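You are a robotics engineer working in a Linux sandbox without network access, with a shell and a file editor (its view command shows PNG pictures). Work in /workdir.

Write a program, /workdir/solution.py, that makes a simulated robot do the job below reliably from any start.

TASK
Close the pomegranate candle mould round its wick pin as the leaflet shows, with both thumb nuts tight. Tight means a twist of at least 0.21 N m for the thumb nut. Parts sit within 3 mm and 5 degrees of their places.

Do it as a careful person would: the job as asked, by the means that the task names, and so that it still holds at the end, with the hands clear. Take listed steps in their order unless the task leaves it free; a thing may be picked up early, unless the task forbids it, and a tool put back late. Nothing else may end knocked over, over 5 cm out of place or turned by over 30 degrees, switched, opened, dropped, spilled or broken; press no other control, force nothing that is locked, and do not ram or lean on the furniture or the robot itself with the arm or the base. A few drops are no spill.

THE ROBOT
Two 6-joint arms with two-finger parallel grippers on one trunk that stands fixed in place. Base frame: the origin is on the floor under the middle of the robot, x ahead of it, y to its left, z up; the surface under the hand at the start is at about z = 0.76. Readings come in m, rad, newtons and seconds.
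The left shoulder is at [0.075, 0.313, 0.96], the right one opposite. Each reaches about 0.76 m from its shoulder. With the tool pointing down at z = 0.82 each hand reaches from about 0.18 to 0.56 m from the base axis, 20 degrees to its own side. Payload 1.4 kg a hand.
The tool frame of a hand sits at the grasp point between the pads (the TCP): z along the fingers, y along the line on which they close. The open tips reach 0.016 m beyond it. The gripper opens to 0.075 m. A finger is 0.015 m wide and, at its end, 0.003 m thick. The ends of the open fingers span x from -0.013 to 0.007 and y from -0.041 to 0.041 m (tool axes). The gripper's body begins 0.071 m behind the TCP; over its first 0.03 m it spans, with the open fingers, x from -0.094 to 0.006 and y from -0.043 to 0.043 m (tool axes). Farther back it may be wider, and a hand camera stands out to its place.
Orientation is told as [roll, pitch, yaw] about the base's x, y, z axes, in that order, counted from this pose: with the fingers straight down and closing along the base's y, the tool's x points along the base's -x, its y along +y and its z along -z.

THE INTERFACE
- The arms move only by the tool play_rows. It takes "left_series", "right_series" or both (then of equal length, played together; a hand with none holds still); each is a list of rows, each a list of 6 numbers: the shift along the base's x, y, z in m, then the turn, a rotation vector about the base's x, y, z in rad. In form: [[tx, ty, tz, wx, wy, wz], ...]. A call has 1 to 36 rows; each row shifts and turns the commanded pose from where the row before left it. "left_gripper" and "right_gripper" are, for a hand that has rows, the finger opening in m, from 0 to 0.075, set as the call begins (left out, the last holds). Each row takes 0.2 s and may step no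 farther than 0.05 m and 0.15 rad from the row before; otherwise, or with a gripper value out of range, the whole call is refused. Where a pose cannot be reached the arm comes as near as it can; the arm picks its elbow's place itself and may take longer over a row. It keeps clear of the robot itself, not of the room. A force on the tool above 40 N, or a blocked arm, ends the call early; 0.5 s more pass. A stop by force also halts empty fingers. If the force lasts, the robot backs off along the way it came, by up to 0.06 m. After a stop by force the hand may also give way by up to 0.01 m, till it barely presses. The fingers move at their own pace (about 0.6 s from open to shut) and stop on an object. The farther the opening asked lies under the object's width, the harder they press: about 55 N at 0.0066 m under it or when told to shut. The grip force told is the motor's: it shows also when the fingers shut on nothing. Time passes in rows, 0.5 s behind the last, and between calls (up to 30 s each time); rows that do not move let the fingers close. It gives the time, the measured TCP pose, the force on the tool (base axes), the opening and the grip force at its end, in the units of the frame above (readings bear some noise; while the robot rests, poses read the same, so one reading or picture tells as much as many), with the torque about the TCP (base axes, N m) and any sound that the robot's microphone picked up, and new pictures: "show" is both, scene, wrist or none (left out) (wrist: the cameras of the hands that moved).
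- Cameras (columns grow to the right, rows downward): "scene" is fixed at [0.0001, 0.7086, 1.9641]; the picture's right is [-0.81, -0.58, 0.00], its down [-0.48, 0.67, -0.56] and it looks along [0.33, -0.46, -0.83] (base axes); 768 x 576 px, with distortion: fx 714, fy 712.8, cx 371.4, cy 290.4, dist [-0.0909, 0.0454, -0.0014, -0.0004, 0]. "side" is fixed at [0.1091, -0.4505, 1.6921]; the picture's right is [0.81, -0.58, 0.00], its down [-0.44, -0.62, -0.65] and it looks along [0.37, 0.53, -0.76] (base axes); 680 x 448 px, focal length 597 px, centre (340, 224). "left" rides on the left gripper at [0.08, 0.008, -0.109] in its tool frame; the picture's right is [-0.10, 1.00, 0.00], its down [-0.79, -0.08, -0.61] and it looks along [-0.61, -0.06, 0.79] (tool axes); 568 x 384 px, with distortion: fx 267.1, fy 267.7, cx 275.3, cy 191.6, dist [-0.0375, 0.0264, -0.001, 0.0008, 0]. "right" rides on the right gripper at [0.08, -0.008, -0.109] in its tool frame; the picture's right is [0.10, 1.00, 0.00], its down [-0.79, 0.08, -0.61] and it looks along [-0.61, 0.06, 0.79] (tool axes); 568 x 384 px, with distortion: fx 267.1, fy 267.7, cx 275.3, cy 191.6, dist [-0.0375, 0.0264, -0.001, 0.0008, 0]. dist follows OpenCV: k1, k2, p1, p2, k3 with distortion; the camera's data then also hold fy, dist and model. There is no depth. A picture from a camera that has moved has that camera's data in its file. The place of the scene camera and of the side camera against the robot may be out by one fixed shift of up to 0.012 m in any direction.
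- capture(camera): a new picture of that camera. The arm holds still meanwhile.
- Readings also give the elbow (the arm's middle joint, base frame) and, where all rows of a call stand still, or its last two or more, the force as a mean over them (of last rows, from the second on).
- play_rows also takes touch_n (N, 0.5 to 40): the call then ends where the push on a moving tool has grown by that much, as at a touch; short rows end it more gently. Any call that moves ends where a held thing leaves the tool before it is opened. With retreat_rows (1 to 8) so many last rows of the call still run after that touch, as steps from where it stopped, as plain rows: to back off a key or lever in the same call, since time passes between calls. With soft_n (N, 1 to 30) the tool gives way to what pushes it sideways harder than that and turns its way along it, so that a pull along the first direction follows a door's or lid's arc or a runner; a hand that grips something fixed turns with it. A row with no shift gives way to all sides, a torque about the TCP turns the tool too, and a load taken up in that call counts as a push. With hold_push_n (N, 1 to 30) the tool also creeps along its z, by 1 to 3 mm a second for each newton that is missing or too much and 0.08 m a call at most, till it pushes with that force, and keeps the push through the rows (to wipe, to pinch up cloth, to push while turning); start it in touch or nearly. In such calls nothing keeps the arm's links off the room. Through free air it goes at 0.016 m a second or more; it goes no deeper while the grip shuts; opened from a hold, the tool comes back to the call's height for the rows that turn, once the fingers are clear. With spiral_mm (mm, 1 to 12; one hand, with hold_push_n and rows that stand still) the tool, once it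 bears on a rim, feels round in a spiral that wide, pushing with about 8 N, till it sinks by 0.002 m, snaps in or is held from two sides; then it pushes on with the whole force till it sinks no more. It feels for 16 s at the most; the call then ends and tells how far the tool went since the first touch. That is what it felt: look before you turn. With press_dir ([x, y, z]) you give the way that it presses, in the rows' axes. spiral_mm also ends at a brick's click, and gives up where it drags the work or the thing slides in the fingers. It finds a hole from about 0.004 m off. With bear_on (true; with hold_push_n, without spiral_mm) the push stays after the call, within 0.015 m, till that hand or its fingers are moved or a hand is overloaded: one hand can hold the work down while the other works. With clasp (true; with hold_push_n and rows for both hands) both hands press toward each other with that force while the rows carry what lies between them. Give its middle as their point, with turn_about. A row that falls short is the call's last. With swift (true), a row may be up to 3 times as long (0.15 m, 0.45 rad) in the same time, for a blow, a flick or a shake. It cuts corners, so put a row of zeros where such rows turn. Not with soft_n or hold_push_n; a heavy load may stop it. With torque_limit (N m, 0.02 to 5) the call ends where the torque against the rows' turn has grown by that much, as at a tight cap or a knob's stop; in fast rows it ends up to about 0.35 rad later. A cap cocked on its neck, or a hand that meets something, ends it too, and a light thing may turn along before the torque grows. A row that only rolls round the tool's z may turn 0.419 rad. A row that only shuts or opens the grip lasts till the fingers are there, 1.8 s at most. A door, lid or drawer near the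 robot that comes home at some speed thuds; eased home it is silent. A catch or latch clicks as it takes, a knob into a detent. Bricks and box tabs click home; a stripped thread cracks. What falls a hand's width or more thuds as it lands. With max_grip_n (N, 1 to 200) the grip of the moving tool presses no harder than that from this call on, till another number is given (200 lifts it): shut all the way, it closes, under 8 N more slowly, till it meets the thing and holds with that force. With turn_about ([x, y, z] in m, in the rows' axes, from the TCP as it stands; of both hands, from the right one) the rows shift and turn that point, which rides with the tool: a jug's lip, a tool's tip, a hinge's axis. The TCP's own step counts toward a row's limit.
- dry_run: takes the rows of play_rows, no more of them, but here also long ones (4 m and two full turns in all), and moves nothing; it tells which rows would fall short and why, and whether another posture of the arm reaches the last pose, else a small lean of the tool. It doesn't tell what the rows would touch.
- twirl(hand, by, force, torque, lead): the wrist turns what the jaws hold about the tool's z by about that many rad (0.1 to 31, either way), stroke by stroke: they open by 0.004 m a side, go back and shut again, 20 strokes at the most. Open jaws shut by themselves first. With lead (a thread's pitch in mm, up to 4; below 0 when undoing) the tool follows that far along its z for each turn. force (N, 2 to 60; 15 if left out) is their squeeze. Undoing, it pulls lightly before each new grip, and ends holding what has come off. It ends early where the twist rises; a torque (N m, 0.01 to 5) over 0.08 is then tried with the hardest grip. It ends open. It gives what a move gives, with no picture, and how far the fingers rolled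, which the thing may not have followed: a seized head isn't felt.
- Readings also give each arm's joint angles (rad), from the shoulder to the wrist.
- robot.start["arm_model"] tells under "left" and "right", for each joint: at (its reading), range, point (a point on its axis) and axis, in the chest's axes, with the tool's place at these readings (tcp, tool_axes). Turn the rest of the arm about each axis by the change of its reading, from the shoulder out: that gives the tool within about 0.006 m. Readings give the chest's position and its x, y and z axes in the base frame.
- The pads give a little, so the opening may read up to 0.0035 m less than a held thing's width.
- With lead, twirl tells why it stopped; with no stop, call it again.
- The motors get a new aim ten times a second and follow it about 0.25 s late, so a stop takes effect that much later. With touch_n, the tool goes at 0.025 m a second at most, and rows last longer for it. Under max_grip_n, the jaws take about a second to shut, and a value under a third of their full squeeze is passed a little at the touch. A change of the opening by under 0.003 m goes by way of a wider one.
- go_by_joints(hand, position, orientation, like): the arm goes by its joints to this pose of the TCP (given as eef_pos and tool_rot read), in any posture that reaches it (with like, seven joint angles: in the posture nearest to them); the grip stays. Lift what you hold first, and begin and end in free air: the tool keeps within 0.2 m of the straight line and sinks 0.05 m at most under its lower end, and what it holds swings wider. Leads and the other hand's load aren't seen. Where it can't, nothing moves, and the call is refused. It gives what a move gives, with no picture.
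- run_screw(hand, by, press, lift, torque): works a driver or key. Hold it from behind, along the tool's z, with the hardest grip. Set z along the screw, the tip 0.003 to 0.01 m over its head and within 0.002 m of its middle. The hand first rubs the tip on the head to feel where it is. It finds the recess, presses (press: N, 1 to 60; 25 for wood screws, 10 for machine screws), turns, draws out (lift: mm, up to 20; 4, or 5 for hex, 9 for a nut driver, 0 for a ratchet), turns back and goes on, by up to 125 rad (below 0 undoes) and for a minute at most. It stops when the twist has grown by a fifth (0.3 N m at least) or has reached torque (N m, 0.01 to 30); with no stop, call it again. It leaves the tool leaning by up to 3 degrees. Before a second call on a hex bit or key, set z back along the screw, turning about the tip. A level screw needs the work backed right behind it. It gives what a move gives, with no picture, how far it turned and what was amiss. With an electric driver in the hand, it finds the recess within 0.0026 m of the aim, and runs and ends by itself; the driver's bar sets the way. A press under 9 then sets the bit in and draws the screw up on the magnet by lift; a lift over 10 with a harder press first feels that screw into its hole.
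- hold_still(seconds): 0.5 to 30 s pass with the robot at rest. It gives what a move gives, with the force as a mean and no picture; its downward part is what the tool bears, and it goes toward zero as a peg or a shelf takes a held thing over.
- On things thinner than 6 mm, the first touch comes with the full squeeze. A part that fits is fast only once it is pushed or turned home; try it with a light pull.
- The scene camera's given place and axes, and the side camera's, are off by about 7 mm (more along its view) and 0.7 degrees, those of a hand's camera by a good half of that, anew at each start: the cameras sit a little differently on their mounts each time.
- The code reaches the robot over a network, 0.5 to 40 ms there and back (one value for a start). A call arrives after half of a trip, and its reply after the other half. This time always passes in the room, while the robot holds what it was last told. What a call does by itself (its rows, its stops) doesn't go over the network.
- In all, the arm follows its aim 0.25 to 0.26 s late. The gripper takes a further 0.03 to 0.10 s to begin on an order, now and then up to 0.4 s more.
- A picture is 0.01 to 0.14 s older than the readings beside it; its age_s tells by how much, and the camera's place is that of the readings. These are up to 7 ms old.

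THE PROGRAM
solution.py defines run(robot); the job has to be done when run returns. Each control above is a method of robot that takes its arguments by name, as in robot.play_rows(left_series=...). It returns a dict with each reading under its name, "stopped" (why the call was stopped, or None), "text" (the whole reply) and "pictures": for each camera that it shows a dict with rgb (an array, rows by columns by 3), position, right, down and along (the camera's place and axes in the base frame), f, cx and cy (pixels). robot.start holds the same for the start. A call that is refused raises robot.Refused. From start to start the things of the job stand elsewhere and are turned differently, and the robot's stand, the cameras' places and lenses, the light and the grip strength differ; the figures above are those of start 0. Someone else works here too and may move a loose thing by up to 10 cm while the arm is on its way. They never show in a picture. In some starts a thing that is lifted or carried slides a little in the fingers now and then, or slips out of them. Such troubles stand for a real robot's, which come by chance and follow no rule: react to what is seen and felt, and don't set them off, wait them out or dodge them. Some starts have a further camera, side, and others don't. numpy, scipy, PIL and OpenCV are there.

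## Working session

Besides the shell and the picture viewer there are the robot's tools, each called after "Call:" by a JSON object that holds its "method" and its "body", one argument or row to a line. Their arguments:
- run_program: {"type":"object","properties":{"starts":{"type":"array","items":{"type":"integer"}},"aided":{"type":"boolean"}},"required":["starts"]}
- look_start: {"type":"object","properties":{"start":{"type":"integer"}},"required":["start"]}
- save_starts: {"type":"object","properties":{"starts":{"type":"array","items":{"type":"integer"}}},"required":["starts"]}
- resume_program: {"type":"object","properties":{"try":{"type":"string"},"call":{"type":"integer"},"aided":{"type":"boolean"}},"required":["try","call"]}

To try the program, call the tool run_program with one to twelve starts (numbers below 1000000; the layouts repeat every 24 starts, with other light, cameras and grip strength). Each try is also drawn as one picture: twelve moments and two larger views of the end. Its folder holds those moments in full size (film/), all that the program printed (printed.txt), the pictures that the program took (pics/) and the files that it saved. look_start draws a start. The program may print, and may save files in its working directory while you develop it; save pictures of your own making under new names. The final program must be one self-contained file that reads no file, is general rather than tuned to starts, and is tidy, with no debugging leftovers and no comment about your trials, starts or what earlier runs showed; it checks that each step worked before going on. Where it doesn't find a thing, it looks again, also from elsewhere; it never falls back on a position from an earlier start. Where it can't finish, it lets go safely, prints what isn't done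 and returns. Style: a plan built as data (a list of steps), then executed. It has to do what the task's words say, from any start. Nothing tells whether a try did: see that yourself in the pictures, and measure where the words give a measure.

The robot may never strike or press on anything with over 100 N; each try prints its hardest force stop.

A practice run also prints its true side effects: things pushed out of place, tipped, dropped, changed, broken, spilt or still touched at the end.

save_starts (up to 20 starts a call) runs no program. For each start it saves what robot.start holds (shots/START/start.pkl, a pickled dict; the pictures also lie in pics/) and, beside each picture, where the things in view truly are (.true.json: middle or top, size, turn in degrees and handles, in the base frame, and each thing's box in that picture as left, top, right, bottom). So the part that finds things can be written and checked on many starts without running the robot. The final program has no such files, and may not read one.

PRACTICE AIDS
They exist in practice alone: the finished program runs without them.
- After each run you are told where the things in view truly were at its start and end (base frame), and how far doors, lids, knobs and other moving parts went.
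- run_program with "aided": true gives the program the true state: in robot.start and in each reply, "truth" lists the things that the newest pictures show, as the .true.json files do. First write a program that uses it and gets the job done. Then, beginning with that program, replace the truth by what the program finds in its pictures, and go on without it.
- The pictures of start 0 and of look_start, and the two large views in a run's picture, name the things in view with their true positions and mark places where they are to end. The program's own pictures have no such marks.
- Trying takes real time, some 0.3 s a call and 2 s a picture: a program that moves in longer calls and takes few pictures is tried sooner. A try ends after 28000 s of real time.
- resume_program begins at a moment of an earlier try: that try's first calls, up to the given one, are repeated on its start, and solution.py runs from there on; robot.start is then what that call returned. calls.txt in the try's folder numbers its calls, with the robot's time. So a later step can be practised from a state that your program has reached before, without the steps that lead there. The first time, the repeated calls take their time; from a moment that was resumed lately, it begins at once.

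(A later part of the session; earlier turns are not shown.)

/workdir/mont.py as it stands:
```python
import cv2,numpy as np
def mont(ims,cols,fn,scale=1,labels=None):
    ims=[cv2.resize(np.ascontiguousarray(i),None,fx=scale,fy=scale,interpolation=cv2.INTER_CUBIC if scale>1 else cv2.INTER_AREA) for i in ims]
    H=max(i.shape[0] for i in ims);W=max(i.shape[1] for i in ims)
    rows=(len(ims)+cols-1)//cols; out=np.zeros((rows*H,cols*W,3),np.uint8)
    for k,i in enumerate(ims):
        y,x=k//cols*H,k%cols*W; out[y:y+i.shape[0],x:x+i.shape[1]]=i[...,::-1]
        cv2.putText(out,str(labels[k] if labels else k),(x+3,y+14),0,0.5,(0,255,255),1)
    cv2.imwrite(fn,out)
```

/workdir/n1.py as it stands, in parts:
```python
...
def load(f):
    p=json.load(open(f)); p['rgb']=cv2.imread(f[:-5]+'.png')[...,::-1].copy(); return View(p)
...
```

```bash
cd /workdir; sed -n 283,322p runs/047_start408/log.txt | cut -c1-200; ls runs/047_start408/pics | awk -F_ '$1>275 && $1<345' | grep png | tr '\n' ' '; echo; ls runs/047_start9/pics | awk -F_ '$1>150 && $1<210' | grep png | tr '\n' ' '; echo;  ls runs/047_start6/pics | awk -F_ '$1>350 && $1<410' | grep png | tr '\n' ' '; cat devfoot.py
```

```text
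[283]  look l [462.9  68.5 890.6]
[283]     clamp pla m0.72 s1.00 [-1.4  2.9 -0.2 -0.1 -0.2  0.4] sur3.7 err[ 4.3 -7.1 -0.5] tilt 0.1/0
[283]     lower mou m0.82 s1.00 [-0.2  0.2  0.2 -0.  -0.   0.1] sur1.0 err[ 4.7 -7.6 -0. ] tilt 0.4/0
[286]  look l [459.9  64.6 890.2]
[286]     clamp pla m0.71 s0.84 [-0.5 -0.9  0.7  0.  -0.2 -0.3] sur1.8 err[ 4.2 -7.  -0.5] tilt 0.1/0
[286]     lower mou m0.82 s0.99 [ 0.1  0.  -0.5  0.3 -0.2 -0.1] sur1.2 err[ 4.6 -7.5 -0. ] tilt 0.4/0
[289]  look l [458.6  63.2 891.5]
[289]     clamp pla m0.77 s0.67 [ 0.3  0.2 -1.3 -0.3  0.1 -0.3] sur2.0 err[ 4.2 -7.  -0.5] tilt 0.1/0
[289]     lower mou m0.81 s0.96 [-0.   0.1  0.3  0.4 -0.4  0.2] sur1.5 err[ 4.6 -7.4 -0. ] tilt 0.5/0
[292]  look l [458.3  58.1 891.4]
[292]     clamp pla m0.72 s0.72 [ 0.5  0.9 -2.8  0.2 -0.6  0.2] sur3.8 err[ 4.2 -6.9 -0.5] tilt 0.1/0
[292]     lower mou m0.81 s0.94 [-0.1 -0.2  0.9 -0.7 -0.4 -0.2] sur1.7 err[ 4.6 -7.4  0.1] tilt 0.5/0
[292]  stands False   [75.  8.] scores 0.08 0.06 0.17 0.07
[295]  look l [462.4  69.  891.1]
[295]     clamp pla m0.71 s1.00 [-1.4  2.8 -0.2 -0.   0.1  0.3] sur3.5 err[ 4.5 -6.7 -0.5] tilt 0.1/0
[295]     lower mou m0.82 s1.00 [-0.1  0.1  0.1  0.  -0.   0.1] sur0.7 err[ 4.9 -7.1  0.1] tilt 0.5/0
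[298]  look l [460.4  64.9 890.8]
[298]     clamp pla m0.71 s0.84 [-0.8 -0.9  1.1 -0.2 -0.2 -0.1] sur2.2 err[ 4.5 -6.6 -0.5] tilt 0.1/0
[298]     lower mou m0.82 s0.99 [ 0.   0.1 -0.5  0.2 -0.2 -0.1] sur1.0 err[ 4.8 -7.   0. ] tilt 0.5/0
[301]  look l [459.2  63.6 891.1]
[301]     clamp pla m0.76 s0.66 [ 0.6 -0.1 -1.  -0.2  0.1 -0.3] sur1.8 err[ 4.5 -6.6 -0.5] tilt 0.1/0
[301]     lower mou m0.81 s0.96 [ 0.   0.1  0.3  0.4 -0.5  0.2] sur1.6 err[ 4.8 -7.1  0.1] tilt 0.5/0
[304]  look l [458.3  58.2 892. ]
[304]     clamp pla m0.70 s0.73 [ 0.7  0.6 -2.6  0.2 -0.6 -0. ] sur3.4 err[ 4.4 -6.5 -0.5] tilt 0.1/0
[304]     lower mou m0.80 s0.94 [ 0.  -0.3  0.7 -0.7 -0.3 -0.2] sur1.6 err[ 4.8 -7.   0.1] tilt 0.5/0
[304]  toppled False   [75.  8.] scores 0.11 0.23 0.24 0.18
[307]  look l [440.1  61.8 890.5]
[310]  look l [481.5  16.8 891.1]
[313]  look l [474.9 -10.9 894.6]
[316]  look l [503.1  31.  892.7]
[316]  lies False [510.1  -4.  767. ] 
[319]  look l [433.2  94.4 891.8]
[323]  look r [ 443.8 -113.7  891. ]
[327]  look l [281.9 147.5 893.7]
[330]  look l [413.1 275.1 892. ]
[333]  look l [410.9 269.6 890.5]
[336]  look l [412.4 275.2 890.1]
[336]  lies False [414.4 272.2 767. ] 
[339]  look l [574.4 125.8 890. ]
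[342]  look l [516.  260.9 889.7]
280_left.png 288_left.png 295_left.png 303_left.png 310_left.png 322_left.png 325_left.png 328_left.png 331_left.png 335_left.png 338_left.png 341_left.png 344_left.png 
152_left.png 155_left.png 159_left.png 167_left.png 171_left.png 183_left.png 186_left.png 189_left.png 192_left.png 196_left.png 199_left.png 202_left.png 205_left.png 209_left.png 
352_left.png 356_left.png 364_left.png 367_left.png 373_left.png 387_left.png 390_left.png 394_left.png 397_left.png 400_left.png 403_left.png 406_left.png 409_left.png 

# ---- dev instrumentation
import pickle, time, traceback, sys, builtins
np.set_printoptions(precision=1, suppress=True, linewidth=200)
U6 = spread(1, 1)
LOG = open('log.txt', 'w'); N = [0, 0]; T0 = time.time(); ROB = [None]; ITEMS = []; TRUTH = [[]]; TT = [0, 0]
def log(*a): builtins.print(f'[{N[0]}]', *a, file=LOG, flush=True)
def print(*a): builtins.print(*a); log('##', *a)
class Counted:
    def __init__(s, r): s.r = r; s.start = r.start; s.Refused = r.Refused; s.last = r.start
    def __reduce__(s): return (int, ())
    def __getattr__(s, k):
        f = getattr(s.r, k)
        def g(**a):
            N[0] += 1; t = time.time(); r = f(**a); s.last = r; TRUTH[0] = r.get('truth') or (TRUTH[0] if not r.get('pictures') else []); TT[1 if r.get('pictures') else 0] += time.time() - t; N[1] += bool(r.get('pictures'))
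            if r.get('stopped'): log('   STOP', r['stopped'][:140])
            for l in r.get('text', '').split('\n'):
                if any(w in l.lower() for w in ('sound', 'heard', 'short', 'thud', 'crack', 'click')): log('   TEXT', l[:200])
            return r
        return g
def overlay(v, items, s=2):
    im = cv2.resize(v.rgb, None, fx=s, fy=s, interpolation=cv2.INTER_CUBIC)
    for sh, T in items:
        P, u, n = v.lay(sh, T)
        for q in u[v.shown(sh, T, P)]: cv2.circle(im, tuple(((q + .5) * s).astype(int)), 1, (0, 255, 0), -1)
    return im[::-1, ::-1]
LASTV = [None]
def flush_view():
    if LASTV[0]:
        v, n = LASTV[0]; cv2.imwrite(f'o{n:03d}.jpg', overlay(v, ITEMS)[..., ::-1], [1, 80])
    ITEMS.clear()
def wrap(cls, name, before=None, after=None):
    f = getattr(cls, name); static = isinstance(next(c.__dict__[name] for c in cls.__mro__ if name in c.__dict__), staticmethod)
    def g(*a, **k):
        x = before(*a, **k) if before else None
        r = f(*a, **k)
        if after: after(r, x, *a, **k)
        return r
    setattr(cls, name, staticmethod(g) if static else g)
TN = {'clamp plate': 'mould clamp plate', 'pin holder': 'wick pin'}
def terr(thing):
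    tr = [t for t in TRUTH[0] if t['name'] == TN.get(thing.name, thing.name)]
    if not tr or thing.pose is None: return ''
    c = apply(thing.pose, (0, 0, {PLATE: .0425, HOLDER: .0465}.get(thing.shape, thing.shape.hull[:, 2].max() / 2)))
    t = min(tr, key=lambda t: norm(c - t['centre']))
    return f"err{(c - t['centre']) / MM} tilt {tilt(thing.pose) / DEG:.1f}/{t.get('tilt')}"
def a_look(v, x, arm):
    flush_view(); LASTV[0] = (v, N[0]); log(' look', arm.side[0], arm.fingers()[:3, 3] / MM)
    if SAVE: pickle.dump(dict(p=ROB[0].last['pictures'][arm.side], cam=v.camera, hidden=v.hidden, truth=TRUTH[0]), open(f'v{N[0]:03d}.pkl', 'wb'))
SAVE = True
wrap(Arm, 'look', after=a_look)
wrap(Arm, 'find_fingers', after=lambda r, x, arm: log('  fingers', r))
CORR = [None]
def b_corr(b, arm, thing, fit):
    ITEMS.append((JOB[0].screened(thing), fit.pose)); CORR[0] = 1
    return step_between(b.expect(arm, thing)[0], fit.pose) / U6, b.surprise(arm, thing, fit)
wrap(Belief, 'correct', b_corr, lambda r, x, b, arm, thing, fit: log('   ', thing.name[:9], 'm%.2f s%.2f' % (fit.match, fit.seen), x[0], 'sur%.1f' % x[1], terr(thing)))
def a_track(r, x, s, arm, view, thing):
    if not r and thing.pose is not None:
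        sh = s.screened(thing); T = s.belief.expect(arm, thing)[0]; f = view.fit(sh, T, stiffness(3, 3), 6)
        log('    MISS', thing.name[:9], 'm%.2f s%.2f' % (f.match, f.seen), 'sur%.1f' % s.belief.surprise(arm, thing, f) if f.match else '')
wrap(Scene, 'track', after=a_track)
def a_load(r, x, s, arm, view):
    ITEMS.append((arm.load.shape, inv(arm.lens) @ arm.in_hand))
    log('    held m%.2f' % view.fit(arm.load.shape, inv(arm.lens) @ arm.in_hand, stiffness(.3, .3), 2).match, gap_between(arm.as_grasped, arm.in_hand) / U6, 'w%.1f' % (arm.opening / MM), terr(arm.load))
wrap(Scene, 'measure_load', after=a_load)
wrap(Scene, 'recognise', lambda *a: time.time(), lambda r, x, s, v, p, c: log('    rec', c, p[:2] / MM, ' '.join('%s%d:%.2f' % (k[0].name[:3], k[1][0], f.match) for k, f in r.items()), '%.1fs' % (time.time() - x)))
wrap(Scene, 'spot_plate', after=lambda r, x, *a: log('    spot_plate', r))
def state(arm):
    r = arm.reply; h = arm.side
    return f"lag{gap_between(arm.fingers(arm.aim), arm.fingers()) / U6} F{np.array(r[h + '_wrist_force'])} Tz{r[h + '_torque'][2]:.2f} w{arm.opening / MM:.1f} e{arm.joints[2] / DEG:.0f}"
wrap(Arm, 'line', after=lambda r, x, arm, *t, **k: log('  line', 'z%.1f' % (arm.fingers()[2, 3] / MM), 'T' if k.get('trim') else '', state(arm)))
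wrap(Arm, 'torque', after=lambda r, x, arm: log('  felt', '%.3f' % r, 'z%.1f' % (arm.fingers()[2, 3] / MM)))
wrap(Handler, 'choose_grasp', lambda *a: time.time(), lambda r, x, s, th, d: log(' no grasp') if not r else log(' grasp', th.name, r[0].side, 'lean%.0f' % (180 - tilt(r[1]) / DEG), r[1][:3, 3] / MM, r[2:], '%.1fs' % (time.time() - x)))
wrap(Handler, 'draw_near', lambda s, th: print('   draw near', th.name, th.pose[:3, 3] / MM))
wrap(Handler, 'put_aside', lambda s, arm, *a: print('   put aside', arm.load.name))
wrap(Handler, 'touch_down', after=lambda r, x, s, arm, seat, entry, aside, d: log(' touch', aside / MM, (inv(s.plate.pose @ seat) @ arm.fingers() @ arm.in_hand)[:3, 3] / MM, 'entry %.0f' % (entry / MM)))
wrap(Job, 'choose_stroke', after=lambda r, x, s, n, seat: log(' stroke', r[0].side, len(r[1]), 'lean%.0f' % (180 - tilt(r[1][0]) / DEG)))
wrap(Scene, 'confirm', after=lambda r, x, s, th, *a: log(' confirm', th.name, r, (th.place[:3, 3] / MM, 'tilt%.1f' % (tilt(th.place) / DEG)) if th.place is not None else None))
def a_stands(r, x, s, base, places, *a):
    tr = {t['name']: t for t in TRUTH[0]}
    log(' stands' if len(places) < 9000 else ' toppled', r, s.pin.pose[:2, 2] / DEG if r else '', terr(s.pin), (np.array(tr['wick pin']['centre']) - tr['lower mould half']['centre'])[:2] / MM if 'wick pin' in tr and 'lower mould half' in tr else '', 'scores', ' '.join('%.2f' % sc[np.mean(SC, 0).argmax()] for sc in SC)); SC.clear()
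SC = []
wrap(Scene, 'pin_lies', after=lambda r, x, s, T: log(' lies', r, PIN.middle(T) / MM, terr(s.pin)))
wrap(View, 'pin_scores', after=lambda r, *a: SC.append(r))
wrap(Scene, 'pin_shows', after=a_stands)
wrap(Arm, 'grip', after=lambda r, x, arm, o: o == 0 and log('  grip w%.1f' % (arm.opening / MM)))
wrap(Job, 'resists_pull', after=lambda r, x, arm: log(' resists', r))
wrap(Job, 'twist', after=lambda r, x, *a: log(' twist', r))
JOB = [None]
wrap(Scene, '__init__', after=lambda r, x, s, robot: JOB.__setitem__(0, s))
_carry = carry_out
def carry_out(job, step):
    log('== STEP', step.what, '%.0fs' % (time.time() - T0))
    pickle.dump((job.arms, job.things, job.belief), open(f's{N[0]:03d}.pkl', 'wb')) if False else None
    return _carry(job, step)
_run = run
def run(robot):
    ROB[0] = Counted(robot); TRUTH[0] = robot.start.get('truth') or []; log('wall', time.strftime('%H:%M:%S'))
    try: _run(ROB[0])
    except Exception: print(traceback.format_exc()[-1500:])
    flush_view(); print(time.strftime('%H:%M:%S'), 'calls', N[0], 'pics', N[1], 'real %.0fs (moves %.0f, pics %.0f)' % (time.time() - T0, *TT))
```

```bash
cd /workdir; cat > mv.py <<'E'
import sys,pickle,numpy as np
from mont import mont
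cols,scale=int(sys.argv[1]),float(sys.argv[2]); ims=[];tags=[]
for a in sys.argv[3:]:
    run,n=a.split(':')
    for k in n.split(','):
        d=pickle.load(open(f'runs/{run}/v{int(k):03d}.pkl','rb')); ims.append(d['p']['rgb'][::-1,::-1]); tags.append(run[4:]+':'+k)
mont(ims,cols,'v/a.png',scale,tags)
E
ls runs/047_start9/v1[5-9]*.pkl runs/047_start6/v3[6-9]*.pkl runs/047_start4/v1[7-9]*.pkl runs/047_start4/v20*.pkl | xargs -n1 basename | tr '\n' ' '; python3 mv.py 3 0.9 047_start408:295,298,307 047_start9:166,175,178 047_start6:368,377,380
```

```text
v176.pkl v179.pkl v182.pkl v185.pkl v188.pkl v191.pkl v194.pkl v197.pkl v200.pkl v203.pkl v207.pkl v362.pkl v365.pkl v368.pkl v371.pkl v374.pkl v377.pkl v380.pkl v383.pkl v387.pkl v391.pkl v394.pkl v397.pkl v154.pkl v157.pkl v160.pkl v163.pkl v166.pkl v169.pkl v172.pkl v175.pkl v178.pkl v181.pkl v184.pkl v187.pkl v190.pkl v194.pkl v197.pkl 
```

View /workdir/v/a.png

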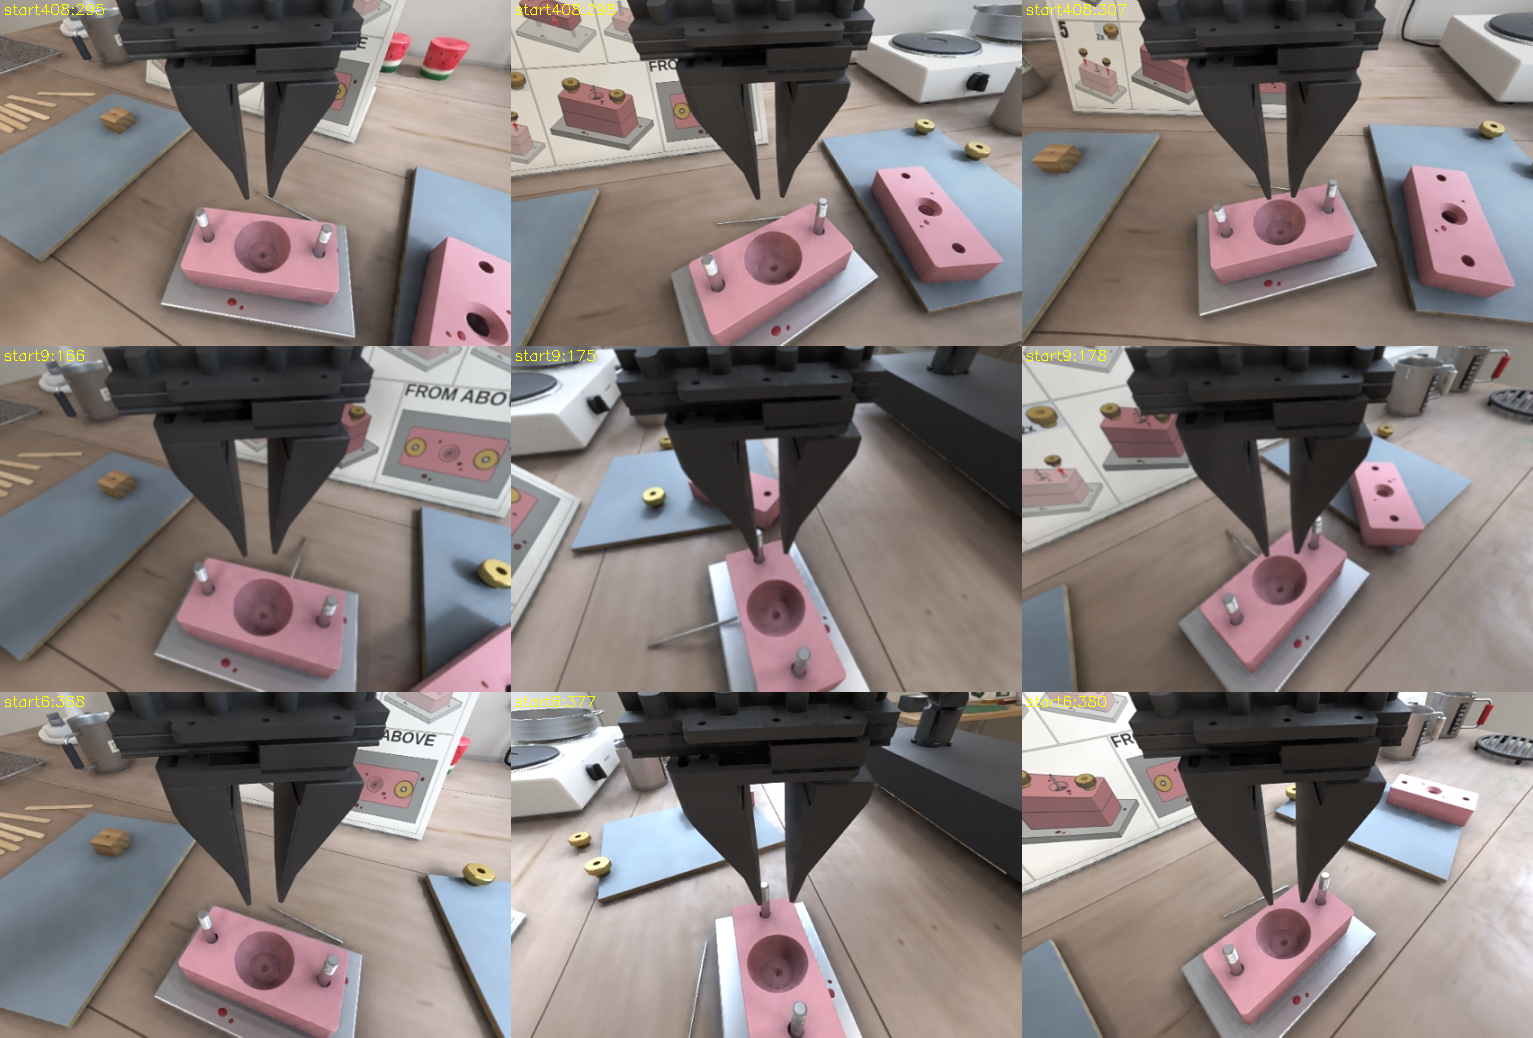

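```bash
cd /workdir; grep -l "wick pin slipped" runs/*/printed.txt | tr '\n' ' '; echo; sed -n 326,436p runs/047_start4/log.txt | cut -c1-150 | grep -v "clamp pla\|lower mou\|look" | awk 'NR<45 || NR>62'
```

```text
runs/029_start1/printed.txt runs/029_start13/printed.txt runs/029_start14/printed.txt runs/029_start2/printed.txt runs/029_start28/printed.txt runs/029_start4/printed.txt runs/029_start7/printed.txt runs/029_start8/printed.txt runs/030_start1/printed.txt runs/030_start10/printed.txt runs/030_start11/printed.txt runs/030_start12/printed.txt runs/030_start15/printed.txt runs/030_start28/printed.txt runs/030_start3/printed.txt runs/030_start5/printed.txt runs/030_start7/printed.txt runs/030_start8/printed.txt runs/030_start9/printed.txt runs/033_start11/printed.txt runs/033_start12/printed.txt runs/033_start15/printed.txt runs/033_start21/printed.txt runs/033_start3/printed.txt runs/033_start4/printed.txt runs/033_start5/printed.txt runs/033_start8/printed.txt runs/047_start4/printed.txt runs/047_start408/printed.txt 
[468]  lies True [535.   27.8 767. ] err[ 2.4 -1.5  7.4] tilt 83.3/102
[468]  grasp wick pin right lean120 [-15.5   5.6   5.5] (0, 0.012) 0.9s
[472]     wick pin m0.69 s1.00 [20.9 -2.2 -5.6 -0.8 -0.9  0.1] sur5.8 err[ 7.2 -7.3 -3.6] tilt 85.2/102
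[473]   line z818.1 T lag[-0.2  0.3 -0.6  0.5  0.1  0.3] F[ 2.2  0.9 -0.5] Tz0.01 w12.2 e55
[475]     wick pin m0.72 s1.00 [ 4.1  0.1  4.4 -0.1  0.4  0.1] sur1.0 err[ 6.9 -7.5 -3.6] tilt 85.2/102
[476]   line z803.1 T lag[ 1.1  0.3  4.4  0.2 -0.2  0.2] F[0.  0.3 2.1] Tz-0.01 w12.2 e57
[478]     wick pin m0.67 s0.80 [ 3.1  0.4  2.4 -0.3  0.   0. ] sur2.2 err[ 6.7 -7.3 -4.2] tilt 85.1/102
[479]   line z784.7 T lag[ 0.6  0.9 -0.3 -0.  -0.2  0.3] F[-0.3  0.1  0.7] Tz0.06 w12.2 e58
[481]   line z778.1 T lag[-1.1  1.1  5.1  0.9  0.3  0. ] F[ 1.1 -0.7  7.6] Tz-0.01 w12.2 e60
[482]   grip w1.7
[483]   line z798.4  lag[-0.3 -0.9 -4.6 -0.4  0.2 -0.3] F[ 4.4  1.1 -2.3] Tz-0.03 w1.7 e58
[486]     held m0.00 [0. 0. 0. 0. 0. 0.] w1.7 err[ 7.7 -6.1 -4.1] tilt 85.4/101
[489]     held m0.00 [0. 0. 0. 0. 0. 0.] w1.7 err[  9.9 -11.1   1.5] tilt 179.1/6
[492]   line z883.5 T lag[ 0.3  0.4 -0.3  0.  -0.1  0.2] F[ 0.8  3.9 -1.1] Tz-0.01 w1.7 e54
[494]     held m0.00 [0. 0. 0. 0. 0. 0.] w1.7 err[ 12.4 -11.5   2.4] tilt 179.4/6
[495]   line z876.1 T lag[ 0.3  0.1  1.4 -0.1  0.   0.1] F[-1.1 -1.7  0.4] Tz0.01 w1.7 e56
[497]   line z870.2 T lag[ 0.9  0.1  1.4 -0.2 -0.3 -0.2] F[-0.2  3.6  1.9] Tz-0.01 w1.7 e55
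[498]   line z867.7  lag[ 2.6 -0.8 11.  -1.3 -2.5  0.1] F[-0.5  1.1  4.2] Tz-0.04 w1.7 e56
[498]  touch [0. 0.] [  2.1  -1.5 -12.7] entry 10
[499]   line z884.6  lag[ 0.8 -0.2 -3.1  0.  -0.2 -0.1] F[-0.2  4.1 -1.3] Tz-0.03 w1.7 e55
[501]     held m0.00 [0. 0. 0. 0. 0. 0.] w1.7 err[ 13.5 -10.9   2.8] tilt 179.3/11
[502]   line z878.9 T lag[ 0.4  0.2  4.1 -0.   0.1 -0.3] F[-0.2 -1.7  0.1] Tz0.03 w1.7 e54
[504]   line z870.4 T lag[ 0.4 -0.9  1.6 -0.3 -0.7  0.2] F[ 0.3 -5.4  0.3] Tz-0.03 w1.7 e57
[505]   line z866.9  lag[ 1.9 -0.6 10.2 -1.4 -2.4  0.4] F[-1.3 -3.9  5.1] Tz0.00 w1.7 e57
[505]  touch [2. 0.] [ -0.5  -0.5 -12. ] entry 10
[506]   line z884.5  lag[-0.1 -0.7 -3.2 -0.2 -0.1  0. ] F[ 0.5  3.7 -2.7] Tz-0.01 w1.4 e56
[508]     held m0.00 [0. 0. 0. 0. 0. 0.] w1.4 err[ 14.7 -11.7   2.9] tilt 179.2/11
[509]   line z877.5 T lag[-1.   0.2  2.7  0.1  0.1  0.1] F[-1.9 -1.6  1. ] Tz-0.03 w1.4 e56
[511]   line z870.1 T lag[ 0.7  0.5  1.3  0.  -0.1 -0. ] F[0.3 1.7 1.3] Tz0.01 w1.4 e56
[512]   line z866.7  lag[ 2.5  0.3 10.  -1.1 -2.1  0.3] F[ 0.  -4.3  5.6] Tz-0.05 w1.6 e56
[512]  touch [-2.  0.] [  3.   -2.9 -11.6] entry 10
[513]   line z884.9  lag[ 0.4  0.6 -2.8 -0.1 -0.   0.2] F[ 1.1  3.9 -0.5] Tz-0.02 w1.5 e55
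[515]     held m0.00 [0. 0. 0. 0. 0. 0.] w1.5 err[ 13.1 -10.8   1.6] tilt 179.4/13
[516]   line z876.2 T lag[ 0.8 -0.9  1.4 -0.2 -0.1 -0. ] F[ 0.1 -0.4  0.5] Tz0.00 w1.5 e57
[518]   line z871.9 T lag[ 0.5  0.8  3.1  0.2 -0.  -0.3] F[ 0.5 -0.9  2. ] Tz-0.01 w1.5 e56
[519]   line z868.4  lag[ 2.3  0.8 11.6 -0.9 -1.9 -0. ] F[ 0.  -3.   4.5] Tz0.00 w1.5 e56
[519]  touch [0. 2.] [  1.4  -0.3 -13.2] entry 10
[520]   line z886.5  lag[-0.3  0.7 -1.3  0.1  0.1 -0.3] F[ 2.4  4.4 -1. ] Tz0.02 w1.5 e54
[522]     held m0.00 [0. 0. 0. 0. 0. 0.] w1.5 err[ 14.6 -11.7   1.6] tilt 179.7/13
[523]   line z878.3 T lag[ 0.4 -0.2  3.5  0.4 -0.1 -0.2] F[0.3 0.3 0.7] Tz-0.02 w1.5 e54
[525]   line z871.3 T lag[ 0.3 -0.2  2.5 -0.3 -0.6  0.2] F[1.  1.4 1.3] Tz-0.03 w1.5 e55
[526]   line z867.6  lag[ 2.3  0.1 10.8 -1.6 -2.8  0.5] F[-0.2 -5.   6. ] Tz0.00 w1.5 e55
[526]  touch [ 0. -2.] [  0.4  -3.8 -12.7] entry 10
[527]   line z883.3  lag[ 0.6 -0.  -4.5 -0.3 -0.1  0.1] F[ 0.3  0.1 -1.1] Tz0.00 w1.5 e55
[550]     held m0.56 [ 0.2 -0.1  0.2  0.  -0.1 -0.1] w1.4 err[ 16.8 -12.6 -19.2] tilt 179.1/19
[551]   line z877.5 T lag[-1.6  0.9  0.9  0.3  1.1 -0. ] F[-0.7 -1.8  0. ] Tz-0.02 w1.5 e58
[553]   line z871.0 T lag[ 0.9  0.1  0.4  0.3  0.1 -0.1] F[0.1 0.  0.9] Tz-0.03 w1.5 e59
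[554]   line z864.8  lag[ 2.4 -0.8  6.3 -0.7 -1.4  0.1] F[-0.9 -1.7  3.1] Tz0.02 w1.5 e59
[554]  touch [-2.  2.] [ 4.6 -0.2 -7.9] entry 10
[555]   line z889.1  lag[ 2.1 -0.8 -0.5 -0.6 -0.6  0.2] F[ 0.3 -2.5 -0.6] Tz-0.05 w1.5 e56
[557]     held m0.60 [ 0.8 -0.2  0.6 -0.  -0.1 -0.2] w1.5 err[ 19.1 -14.5 -19.8] tilt 178.7/21
[558]   line z879.1 T lag[-0.3  0.3  2.9  0.1  0.2 -0.1] F[-1.5 -4.3  0.1] Tz0.01 w1.5 e55
[560]   line z869.4 T lag[-1.3 -0.  -0.9 -0.2  0.3  0. ] F[-1.9 -2.6  0. ] Tz0.02 w1.5 e56
[561]    STOP stopped in row 10 (right hand): the held thing left the tool; the commanded pose is now the measured one
[562] ## To recover: the wick pin slipped out of the fingers.
```

```bash
cd /workdir; cat src/20_shapes.py | sed -n 1,198p | grep -v '^$' | sed -n 1,190p
```

```text
# ---------------------------------------------------------------- the parts' shapes
# A part's frame has its origin in the middle of its underside and z upward. Its sizes are in mm.
# An edge is a row of points with their directions; which edges show depends on where the eye is.
PLATE_TOP, STUD_TOP, STUD_X = 14.0, 85.0, 46.2
LOWER_TOP, UPPER_TOP, CAVITY_FLOOR, CAVITY_RADIUS = 34.0, 30.0, 12.0, 23.0
NUT_TOP, HOLDER_TOP, PIN_LENGTH = 18.0, 22.0, 85.0
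END_OVER_END = shift(z=PIN_LENGTH * MM) @ turn(x=np.pi)
def line(a, b, count):
    a, b = np.array(a, float), np.array(b, float)
    return np.c_[a + np.linspace(0, 1, count)[:, None] * (b - a), np.tile(unit(b - a), (count, 1))]
def ring(x, z, radius, count, facing=None, least=0.0):
    """A level circle, or only the part of it whose outside faces the given way."""
    angle = np.arange(count) * 2 * np.pi / count
    out = np.c_[np.cos(angle), np.sin(angle), 0 * angle]
    edge = np.c_[(x, 0, z) + radius * out, -out[:, 1], out[:, 0], out[:, 2]]
    return edge if facing is None else edge[out[:, :2] @ unit(facing[:2]) > least]
def rim(length, width, z, corner, count, eye=None):
    """A level rectangle without its corners, or only the sides that the eye looks at."""
    edges = [np.zeros((0, 6))]
    for sx, sy in ((1, 0), (-1, 0), (0, 1), (0, -1)):
        middle = np.array([sx * length, sy * width, z])
        half = np.array([sy * (length - corner), sx * (width - corner), 0])
        if eye is None or (eye - middle) @ (sx, sy, 0) > 0.2 * abs(eye[2] - z):
            edges.append(line(middle - half, middle + half, int(count * norm(half) / length) + 2))
    return np.vstack(edges)
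def flanks(x, radius, low, high, eye, count):
    """The two outlines of an upright rod."""
    side = radius * unit([-eye[1], eye[0] - x])
    return np.vstack([line((x + s[0], s[1], low), (x + s[0], s[1], high), count) for s in (side, -side)])
def drum(radius, low, high, eye, count):
    """The whole outline of an upright cylinder."""
    top, bottom = ring(0, high, radius, count), ring(0, low, radius, count)
    facing = top[:, :2] @ eye[:2] > radius ** 2
    sides = flanks(0, radius, low + 2, high - 2, eye, int(4.5 * norm(unit(eye)[:2])))
    return np.vstack([top[facing != (eye[2] > high)], bottom[facing != (eye[2] < low)], sides])
def plate_edges(eye):
    edges = [rim(80, 49.8, PLATE_TOP, 4, 26)]
    for x in (STUD_X, -STUD_X):
        to_eye = eye - (x, 0, 0)
        edges += [flanks(x, 3.9, PLATE_TOP + 2, STUD_TOP - 3, eye, 19), ring(x, STUD_TOP - 1, 3.4, 12, -to_eye, 0.3),
                  ring(x, PLATE_TOP, 3.9, 12, to_eye, 0.3)]
    return edges
def half_edges(eye, top, middle):
    return [rim(61.1, 29, top, 6, 26), rim(61.1, 29, 0.8, 6, 14, eye), ring(STUD_X, top, 4.65, 20),
            ring(-STUD_X, top, 4.65, 20), ring(0, top, middle, int(middle + 24))]
def in_sight(edge, radius, low, high, eye):
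    """The points of the edge that an upright cylinder doesn't hide."""
    probes = edge[:, :3] + np.arange(2, 30, 2)[:, None, None] * unit(eye - edge[:, :3])
    return edge[~((norm(probes[..., :2], axis=2) < radius) & (probes[..., 2] > low) & (probes[..., 2] < high)).any(0)]
def nut_edges(eye):
    head, boss = [drum(14, 8.9, NUT_TOP - 1, eye, 40)], [drum(9, 0, 8.9, eye, 24)]
    if unit(eye - (0, 0, NUT_TOP))[2] > 0.15:
        head.append(ring(0, NUT_TOP, 4.25, 16))
    if unit(eye)[2] < -0.15:
        head.append(ring(0, 8.9, 13.3, 40, eye, 0.2))
        boss += [ring(0, 0, 8.7, 24, eye, 0.2), ring(0, 0, 4.25, 16)]
    return [in_sight(np.vstack(head), 9.5, 0, 8.9, eye), in_sight(np.vstack(boss), 15, 8.9, NUT_TOP, eye)]
def holder_edges(eye):
    return [rim(16, 16, HOLDER_TOP, 2, 10), rim(16, 16, 0, 2, 8, eye), ring(0, HOLDER_TOP, 2.8, 12, eye, -0.6)]
def pin_edges(eye):
    return [flanks(0, 1.45, 2, PIN_LENGTH - 2, eye, 28), ring(0, 0.3, 1.2, 24, eye, 0.8),
            ring(0, PIN_LENGTH - 0.3, 1.2, 24, -eye, 0.8)]
def box(length, width, top, x=0.0):
    return np.array([(x - length, -width, 0), (x + length, width, top)]) * MM
def corners(length, width, top):
    return np.array([(x, y, z) for x in (length, -length) for y in (width, -width) for z in (0, top)]) * MM
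def grasps(places, leans, reach, yaws=(0,)):
    """The hand's poses in a part's frame: the point so far beyond the TCP lies at one of the places."""
    return np.array([hand_pose(np.array(place) * MM, yaw, lean * DEG) @ shift(z=-reach * MM)
                     for place in places for yaw in yaws for lean in leans])
@dataclass(eq=False)
class Shape:
    name: str
    edges: object
    hull: object = None  # corners of a convex body round it
    boxes: tuple = ()  # the room that it takes up
    drops: object = ()  # wax drops on it
    colour: str = ""
    lies: tuple = ((0, 360),)  # ways to lie on a table: its tilt, and after what turn it looks the same again
    tips: tuple = ()  # likewise, ways to be let go so that it tips over into one of those
    twins: object = None  # turns that map it on itself
    grasps: object = None
    width: float = 0.0
    ledge: float = None  # how far beyond its middle there is a rim that a fingertip can draw it by
    screens: tuple = ()  # what stands round it: poses in its frame, each with a box
    def middle(self, T):
        return apply(T, self.hull.mean(0))
    def rests(self, lie, every):
        """Poses in which it lies that way on the level z = 0, its middle over the origin, every so many degrees."""
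        lean, period = lie
        points = apply(turn(y=lean * DEG), self.hull)
        resting = shift(-points[:, 0].mean(), 0, -points[:, 2].min()) @ turn(y=lean * DEG)
        return np.array([turn(z=yaw * DEG) @ resting for yaw in range(0, max(period, 1), every)])
def half_grasps(top):
    places = [(x, 0, top - depth) for x, depth in ((0, 11), (-14, 11), (14, 11), (0, 4), (-20, 4), (20, 4))]
    return grasps(places, LEANS, 0, (0, np.pi))
def pin_grasps():
    """Grasps for the pin as it stands, and with the very tips as it lies."""
    lying = [grasps([(0, 0, 70)], (lean - 90, lean + 90), 15 + 7 * np.tan(abs(lean) * DEG)) for lean in LEANS]
    return np.vstack([grasps([(0, 0, 55)], range(5, 50, 5), 0), *lying])
def toppled_pins():
    """Poses on the lower half in which the pin has its foot in the round cavity and its shaft on the rim."""
    on_rim = [shift(CAVITY_RADIUS * MM, 0, (LOWER_TOP + 1.5) * MM) @ turn(z=askew) @ turn(y=np.pi / 2 - slope)
              @ shift(z=-2 * CAVITY_RADIUS * MM * np.cos(askew) * np.cos(slope))
              for askew, slope in product(np.arange(-24, 25, 3) * DEG, np.arange(6, 41, 2) * DEG)]
    return np.vstack(spins(90)[:, None] @ on_rim)
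LEANS = range(-30, 50, 5)
PLATE = Shape("clamp plate", plate_edges,
              hull=corners(80, 50, PLATE_TOP),
              boxes=(box(80, 50, PLATE_TOP), box(4, 4, STUD_TOP, STUD_X), box(4, 4, STUD_TOP, -STUD_X)),
              drops=np.array([(-20.3, -38.9, PLATE_TOP), (-11.3, -41.8, PLATE_TOP), (68.4, 20.5, PLATE_TOP)]) * MM)
LOWER = Shape("lower mould half", lambda eye: half_edges(eye, LOWER_TOP, CAVITY_RADIUS),
              hull=corners(61, 29, LOWER_TOP), boxes=(box(61, 29, LOWER_TOP),), colour="pink",
              lies=((0, 180),), twins=spins(2), width=58 * MM, ledge=-CAVITY_RADIUS * MM, grasps=half_grasps(LOWER_TOP))
UPPER = Shape("upper mould half", lambda eye: half_edges(eye, UPPER_TOP, 12.2),
              hull=corners(61, 29, UPPER_TOP), boxes=(box(61, 29, UPPER_TOP),), colour="pink",
              drops=np.array([(18.2, -11.8, UPPER_TOP), (22.1, -18.9, UPPER_TOP), (-17.1, 14.3, UPPER_TOP)]) * MM,
              twins=spins(1), width=58 * MM, ledge=-12 * MM, grasps=half_grasps(UPPER_TOP + 1))
NUT = Shape("thumb nut", nut_edges,
            hull=np.vstack([ring(0, z, r, 12)[:, :3] for z, r in ((0, 9), (9, 14), (NUT_TOP, 14))]) * MM,
            boxes=(box(12.5, 12.5, NUT_TOP),), colour="yellow",
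            lies=((0, 0), (62, 360), (90, 360), (180, 0)), tips=((25, 360), (110, 360)),
            twins=spins(36), width=28 * MM, ledge=14 * MM,
            grasps=np.vstack([grasps([(0, 0, 13)], range(-95, 100, 5), 9.5), grasps([(0, 0, 8.5)], range(100, 265, 5), 9.5)]))
HOLDER = Shape("pin holder", holder_edges,
               hull=corners(16, 16, HOLDER_TOP), boxes=(box(16, 16, HOLDER_TOP),), colour="yellow", lies=((0, 90),))
PIN = Shape("wick pin", pin_edges,
            hull=corners(1.1, 1.1, PIN_LENGTH), boxes=(box(1.5, 1.5, PIN_LENGTH),), lies=((90, 180),),
            twins=np.vstack([spins(36), spins(36) @ END_OVER_END]), width=3 * MM, grasps=pin_grasps())
# The hand, in the tool's frame. A finger's y counts from its pad.
FINGER = np.array([(7, 2, 16), (7, 25, -54), (7, 0, 16), (7, 0, -75), (-6, 2, 16), (-60, 20, -46), (-6, 0, 16), (-60, 0, -46),
                   (7, 25, -75), (-80, 0, -75), (-80, 22, -75)]) * MM
FINGER_EDGES = (((7, 24.6, -55.6), (6, 7.7, -12), 0.3, 12), ((6, 7.7, -12), (7.8, 1.1, 16), 0.1, 10),
                ((-56.2, 2.3, -42.8), (-5.4, -0.4, 15.6), 0.3, 14), ((-5.4, -0.4, 15.6), (7.8, 1.1, 16), 0.2, 5))
PALM = np.array([(x, y, z) for x in (9, -94) for y in (46, -46) for z in (-66, -100)]) * MM
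CAMERA_AT, CAMERA_SIZE = np.array([80, 0, -109]) * MM, 40 * MM
def both_fingers(points, opening):
    return [(np.asarray(points) + (0, opening / 2, 0)) * (1, side, 1) for side in (1, -1)]
def finger_shape(opening):
    edges = [line(a + first * (b - a), a + 0.9 * (b - a), count)
             for *ends, first, count in FINGER_EDGES for a, b in both_fingers(ends, opening / MM)]
    return Shape("fingers", lambda eye: edges)
def hand_body(opening):
    """Points all over the underside of the hand, and how far each should keep from things."""
    fingers = [np.linspace(finger[i], finger[i + 1], 14) for finger in both_fingers(FINGER, opening) for i in (0, 2, 4, 6)]
    palm = np.linspace(np.linspace(PALM[0], PALM[2], 9), np.linspace(PALM[4], PALM[6], 9), 9)
    fingers, palm = np.vstack(fingers), np.vstack(palm)
    return np.vstack([fingers, palm, CAMERA_AT]), np.r_[np.zeros(len(fingers)), np.full(len(palm), 5 * MM), CAMERA_SIZE]
```

```bash
cd /workdir; python3 mo.py 047_start4 3 0.45 o472 o478 o486 o494 o501 o550; cat src/40_arm.py | grep -v '^$'
```

```text
# ---------------------------------------------------------------- the arms
JOINTS = [0, 1, 3, 4, 5, 6]
OPEN = 0.075
CLEAR = TABLE + 0.115  # nothing among the parts stands as high as this
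STILL = np.zeros(6)
MARGINS = np.array([0.05, 0.05, 0.52] + [0.05] * 9)  # room that the joints should keep each way; a stretched elbow is unsteady
CRAMPED = 20.0  # the cost of a pose that leaves less
MOST_BEND = 2.35  # of the elbow; beyond it the hand meets the arm's own base
EASE_OUT = (0.45, 0.3, 0.17, 0.08)  # a move that ends slowly ends without overshoot
SAG = np.array([0, 2, 0.5, 7.5, 4, 0]) * DEG  # how far each joint gives, per metre of the hand's lever
WEIGHT_AT = (-0.03, 0, -0.11)
SIGHT = np.array([-0.4, 0, 0.917])  # from the camera to the middle of what the hand leaves free, in the tool's axes
MOST_ASKEW = 0.28  # of a thing from that line; beyond it the picture ends
# What the readings don't tell: joint offsets, a shift of the arm, the hand's mount, and a rest that changes with the posture.
WANDER = spread(0.7, 0.25)
ARM_SPREAD = np.r_[np.array([1.5, 1.5, 1.5, 3, 2]) * DEG, np.array([6, 6, 15]) * MM, spread(3, (0.5, 0.5, 2)), WANDER]
class Arm:
    """One arm: its kinematics, corrected by what its camera has shown, and its moves.
    The kinematics take any number of poses or of joint readings at once.
    """
    def __init__(self, robot, side):
        self.robot, self.side = robot, side
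        model = robot.start["arm_model"][side]
        chest = pose(np.array(robot.start["chest axes"]).T, robot.start["chest position"])
        points = apply(chest, np.array(model["point"])[JOINTS])
        axes = unit(np.array(model["axis"])[JOINTS] @ chest[:3, :3].T)
        self.lines = np.stack([np.c_[axes, np.zeros(6)], np.c_[points, np.ones(6)]], -1)
        self.twists = [np.vstack([np.c_[cross_matrix(axis), np.cross(point, axis)], np.zeros(4)])
                       for axis, point in zip(axes, points)]
        self.shoulder = points[0]
        self.zero = np.array(model["at"])[JOINTS]
        self.limits = np.array(model["range"])[JOINTS].T + [[0.04, 0.04, 0.1, 0.04, 0.04, 0.04], [-0.04] * 6]
        self.limits[1, 2] = MOST_BEND
        self.home = chest @ pose(Rotation.from_matrix(np.array(model["tool_axes"]).T).as_matrix(), model["tcp"])
        self.errors = np.zeros(len(ARM_SPREAD))
        self.load = self.in_hand = self.as_grasped = self.load_match = None
        self.steady, self.doubtful, self.uses, self.droop = True, False, 0, 0.0
        self.read(robot.start)
        self.aim = self.seen_from = self.joints
        self.lens = inv(self.chain(self.joints)[0]) @ View(robot.start["pictures"][side]).camera
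    def nudge(self, step):
        self.errors = self.errors + step
    def chain(self, joints):
        """The tool's pose as the robot reckons it, and how each joint moves it."""
        T, lines = np.broadcast_to(np.eye(4), joints.shape[:-1] + (4, 4)), []
        for angle, axis, twist in zip(np.moveaxis(joints - self.zero, -1, 0)[..., None, None], self.lines, self.twists):
            lines.append(T[..., :3, :] @ axis)
            T = T @ (np.eye(4) + np.sin(angle) * twist + (1 - np.cos(angle)) * (twist @ twist))
        T = T @ self.home
        axes, points = np.moveaxis(np.stack(lines, -3), -1, 0)
        return T, np.concatenate([np.cross(axes, T[..., None, :3, 3] - points), axes], -1)
    def fingers(self, joints=None, errors=None):
        """Where the fingers truly are at these readings."""
        joints = self.joints if joints is None else joints
        errors = self.errors if errors is None else errors
        T, J = self.chain(joints)
        weight = T[..., :3, :3] @ WEIGHT_AT
        lever = J[..., 2] + J[..., 3] * weight[..., 1:2] - J[..., 4] * weight[..., :1]
        T = self.chain(joints + np.r_[errors[:5], 0] - SAG * lever)[0]
        return shift(*errors[5:8]) @ nudged(T, errors[8:14] + errors[14:])
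    def bearing(self, point):
        return heading(np.asarray(point)[..., :2] - self.shoulder[:2])
    def converge(self, place, target, joints):
        for _ in range(14):
            gap = gap_between(place(joints), target)
            if np.abs(gap).max() < 2e-5:
                break
            J = self.chain(joints)[1]
            step = np.linalg.solve(J @ J.swapaxes(-1, -2) + 1e-5 * np.eye(6), J @ gap[..., None])[..., 0]
            joints = joints + step / np.maximum(2 * np.abs(step).max(-1, keepdims=True), 1)
            joints[..., 2] = np.maximum(joints[..., 2], 0.12)
        return joints, np.abs(gap).max(-1) < 1e-3
    def solve(self, target, near=None):
        """The readings at which the fingers truly have this pose, and each joint's room to its limits (below 0: out of reach)."""
        if near is None:
            near = np.zeros(target.shape[:-2] + (6,)) + (self.zero[0], 0.7, 1.1, 1.2, np.pi / 2, 0)
            near[..., 0] += self.lines[0, 2, 0] * (self.bearing(target[..., :3, 3]) - self.bearing(self.home[:3, 3]))
            near[..., 5] = heading((inv(self.chain(near)[0]) @ target)[..., 0]) * np.sign(self.lines[5, :, 0] @ self.home[:, 2])
        joints, found = self.converge(self.fingers, target, near)
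        return joints, np.where(found[..., None], np.concatenate([joints - self.limits[0], self.limits[1] - joints], -1), -1)
    def strain(self, target):
        """How awkward the pose is for the arm; infinite where it is out of reach."""
        room = self.solve(target)[1]
        cost = 0.7 * np.exp((MARGINS - np.maximum(room, 0)) / 0.12).sum(-1) + CRAMPED * (room < MARGINS).any(-1)
        return np.where(room.min(-1) > 0, cost, np.inf)
    def reach(self, target, near=None):
        joints, room = self.solve(target, near)
        if room.min() < -0.03:
            raise Setback(f"the {self.side} hand can't reach there")
        return joints
    def lacks(self, T):
        """How much higher than at this pose the hand and its load must be to pass over the parts."""
        points, sizes = hand_body(self.opening)
        lowest = (apply(T, points)[:, 2] - sizes).min()
        if self.load:
            lowest = min(lowest, apply(T @ self.in_hand, self.load.shape.hull)[:, 2].min() - self.droop)
        return max(CLEAR - lowest, 0)
    def raised(self, T):
        return shift(z=self.lacks(T)) @ T
    def outlook(self, point, distance, swing=0.0, pitch=0.1):
        """A pose that turns the camera on the point, from as near to the swing and the pitch as the arm can."""
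        options, costs = [], []
        for share, more, farther in product((1, 0.6, 0.2), np.arange(-0.6, 0.8, 0.1), (0, 0.05, 0.1, 0.15)):
            T = hand_pose((0, 0, 0), self.bearing(point) + swing * share, pitch + more)
            T = self.raised(shift(*(point - apply(T, CAMERA_AT + (distance + farther) * SIGHT))) @ T)
            if unit(apply(inv(T), point) - CAMERA_AT) @ SIGHT > np.cos(MOST_ASKEW):
                options.append(T)
                costs.append(max(3 * more, -12 * more) - 3 * share + 100 * farther)
        return options[np.argmin(self.strain(np.array(options)) + costs)]
    def lifted(self, joints):
        """The readings that hold the hand over the parts: straight above as far as the joints allow, then by the shoulder."""
        joints = np.clip(self.solve(self.raised(self.fingers(joints)), joints)[0], *self.limits)
        while self.lacks(self.fingers(joints)) > 2 * MM and joints[1] > self.limits[0, 1]:
            joints[1] -= 0.005
        return joints
    def read(self, reply):
        side, self.reply = self.side, reply
        turned = Rotation.from_euler("xyz", reply[side + "_tool_rot"]).as_matrix()
        self.reading = pose(turned, reply[side + "_eef_pos"]) @ turn(y=np.pi)
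        self.joints = self.converge(lambda q: self.chain(q)[0], self.reading, np.array(reply[side + "_joint angles"])[JOINTS])[0]
        self.opening, self.push = reply[side + "_grip_width"], reply[side + "_wrist_force"][2]
    def play(self, rows, opening=None, **options):
        """Plays the rows, and tells whether they all ran."""
        if opening is not None:
            options[self.side + "_gripper"] = float(np.clip(opening, 0, OPEN))
        for first in range(0, len(rows), 36):
            options[self.side + "_series"] = np.array(rows[first:first + 36], float).tolist()
            try:
                self.read(self.robot.play_rows(**options))
            except self.robot.Refused as why:
                self.aim = self.joints
                raise Setback(f"a move was refused ({why})") from why
            stopped = self.reply["stopped"]
            if stopped:
                self.aim = self.joints
                self.read(self.robot.hold_still(seconds=0.5))
            if self.load and not self.holds(self.load.shape):
                thing, self.load = self.load, None
                thing.lose(self.fingers()[:3, 3])
                raise Setback(f"the {thing.name} slipped out of the fingers")
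            if stopped:
                return False
        return True
    def holds(self, shape):
        return max(shape.width - 5 * MM, shape.width / 4) < self.opening < shape.width + max(3 * MM, shape.width / 6)
    def grip(self, opening):
        self.steady = False
        self.play([STILL] * 2, opening)
    def settle(self):
        """Waits till the arm has stopped swinging."""
        for _ in range(4):
            if not self.steady:
                before = self.reading
                self.play([STILL])
                self.steady = (abs(gap_between(before, self.reading)) < spread(0.6, 0.25)).all()
    def torque(self):
        """The upright part of the torque on the resting hand."""
        self.play([STILL] * 3)
        return self.reply[self.side + "_torque"][2]
    def follow(self, path, pace=0.02, swing=0.1, trim=False, **options):
        """Through a list of joint readings, at no more than the pace (m) and the swing (rad) a row.
        With trim, which is for free air, the rows also make up for what the soft joints lag behind their aim.
        """
        if trim:
            self.settle()
        rows, before, self.steady = [], self.reading if trim else self.chain(self.aim)[0], False
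        for joints in path:
            after = self.chain(joints)[0]
            gap = gap_between(before, after)
            count = int(max(norm(gap[:3]) / pace, norm(gap[3:]) / swing, abs(joints[2] - self.aim[2]) / (5 * pace))) + 1
            rows, before, self.aim = rows + [gap / count] * count, after, joints
        return self.play(rows[:-1] + [share * rows[-1] for share in EASE_OUT], **options)
    def line(self, *targets, **options):
        """Straight from pose to pose."""
        path = [self.aim]
        for target in targets:
            path.append(self.reach(target, path[-1]))
        return self.follow(path[1:], **options)
    def lower(self, target, **options):
        """Down to the pose; tells whether the hand got there without coming to rest on something."""
        return self.line(target, **options) and self.fingers()[2, 3] < target[2, 3] + 6 * MM
    def rise(self, **options):
        self.follow([self.lifted(self.aim)], **options)
    def travel(self, target, **options):
        """Up, over the parts by the joints, and down to the pose."""
        goal = self.reach(target)
        first, last = self.lifted(self.aim), self.lifted(goal)
        way = np.linspace(first, last, int(np.abs(last - first).max() / 0.12) + 2)
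        path = [self.lifted(joints) for joints in way] + [goal] if np.abs(goal - self.aim).max() > 0.02 else [goal]
        if not self.follow(path, 0.035, 0.14, **options):
            raise Setback(f"the {self.side} hand was stopped on its way")
    def look(self):
        """A picture from this hand, with the hand itself marked as hiding what is behind it."""
        self.settle()
        view = View(self.robot.capture(camera=self.side)["pictures"][self.side])
        view.camera = self.fingers() @ self.lens
        view.hidden = view.outline([apply(inv(self.lens), hull) for hull in both_fingers(FINGER, self.opening) + [PALM]], 3)
        return view
    def find_fingers(self):
        """Measures where the camera sits against the fingers, and tells whether it could."""
        view, shape, prior = self.look(), finger_shape(self.opening), stiffness(5, 0.05)
        view.hidden[:] = False
        fits = [view.fit(shape, inv(self.lens) @ shift(*offset), prior, 12) for offset in product((-4 * MM, 0, 4 * MM), repeat=3)]
        fit = view.fit(shape, max(fits, key=lambda fit: fit.match).pose, prior, 3)
        if fit.match > SURE_MATCH:
            self.lens = inv(fit.pose)
        return fit.match > SURE_MATCH
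```

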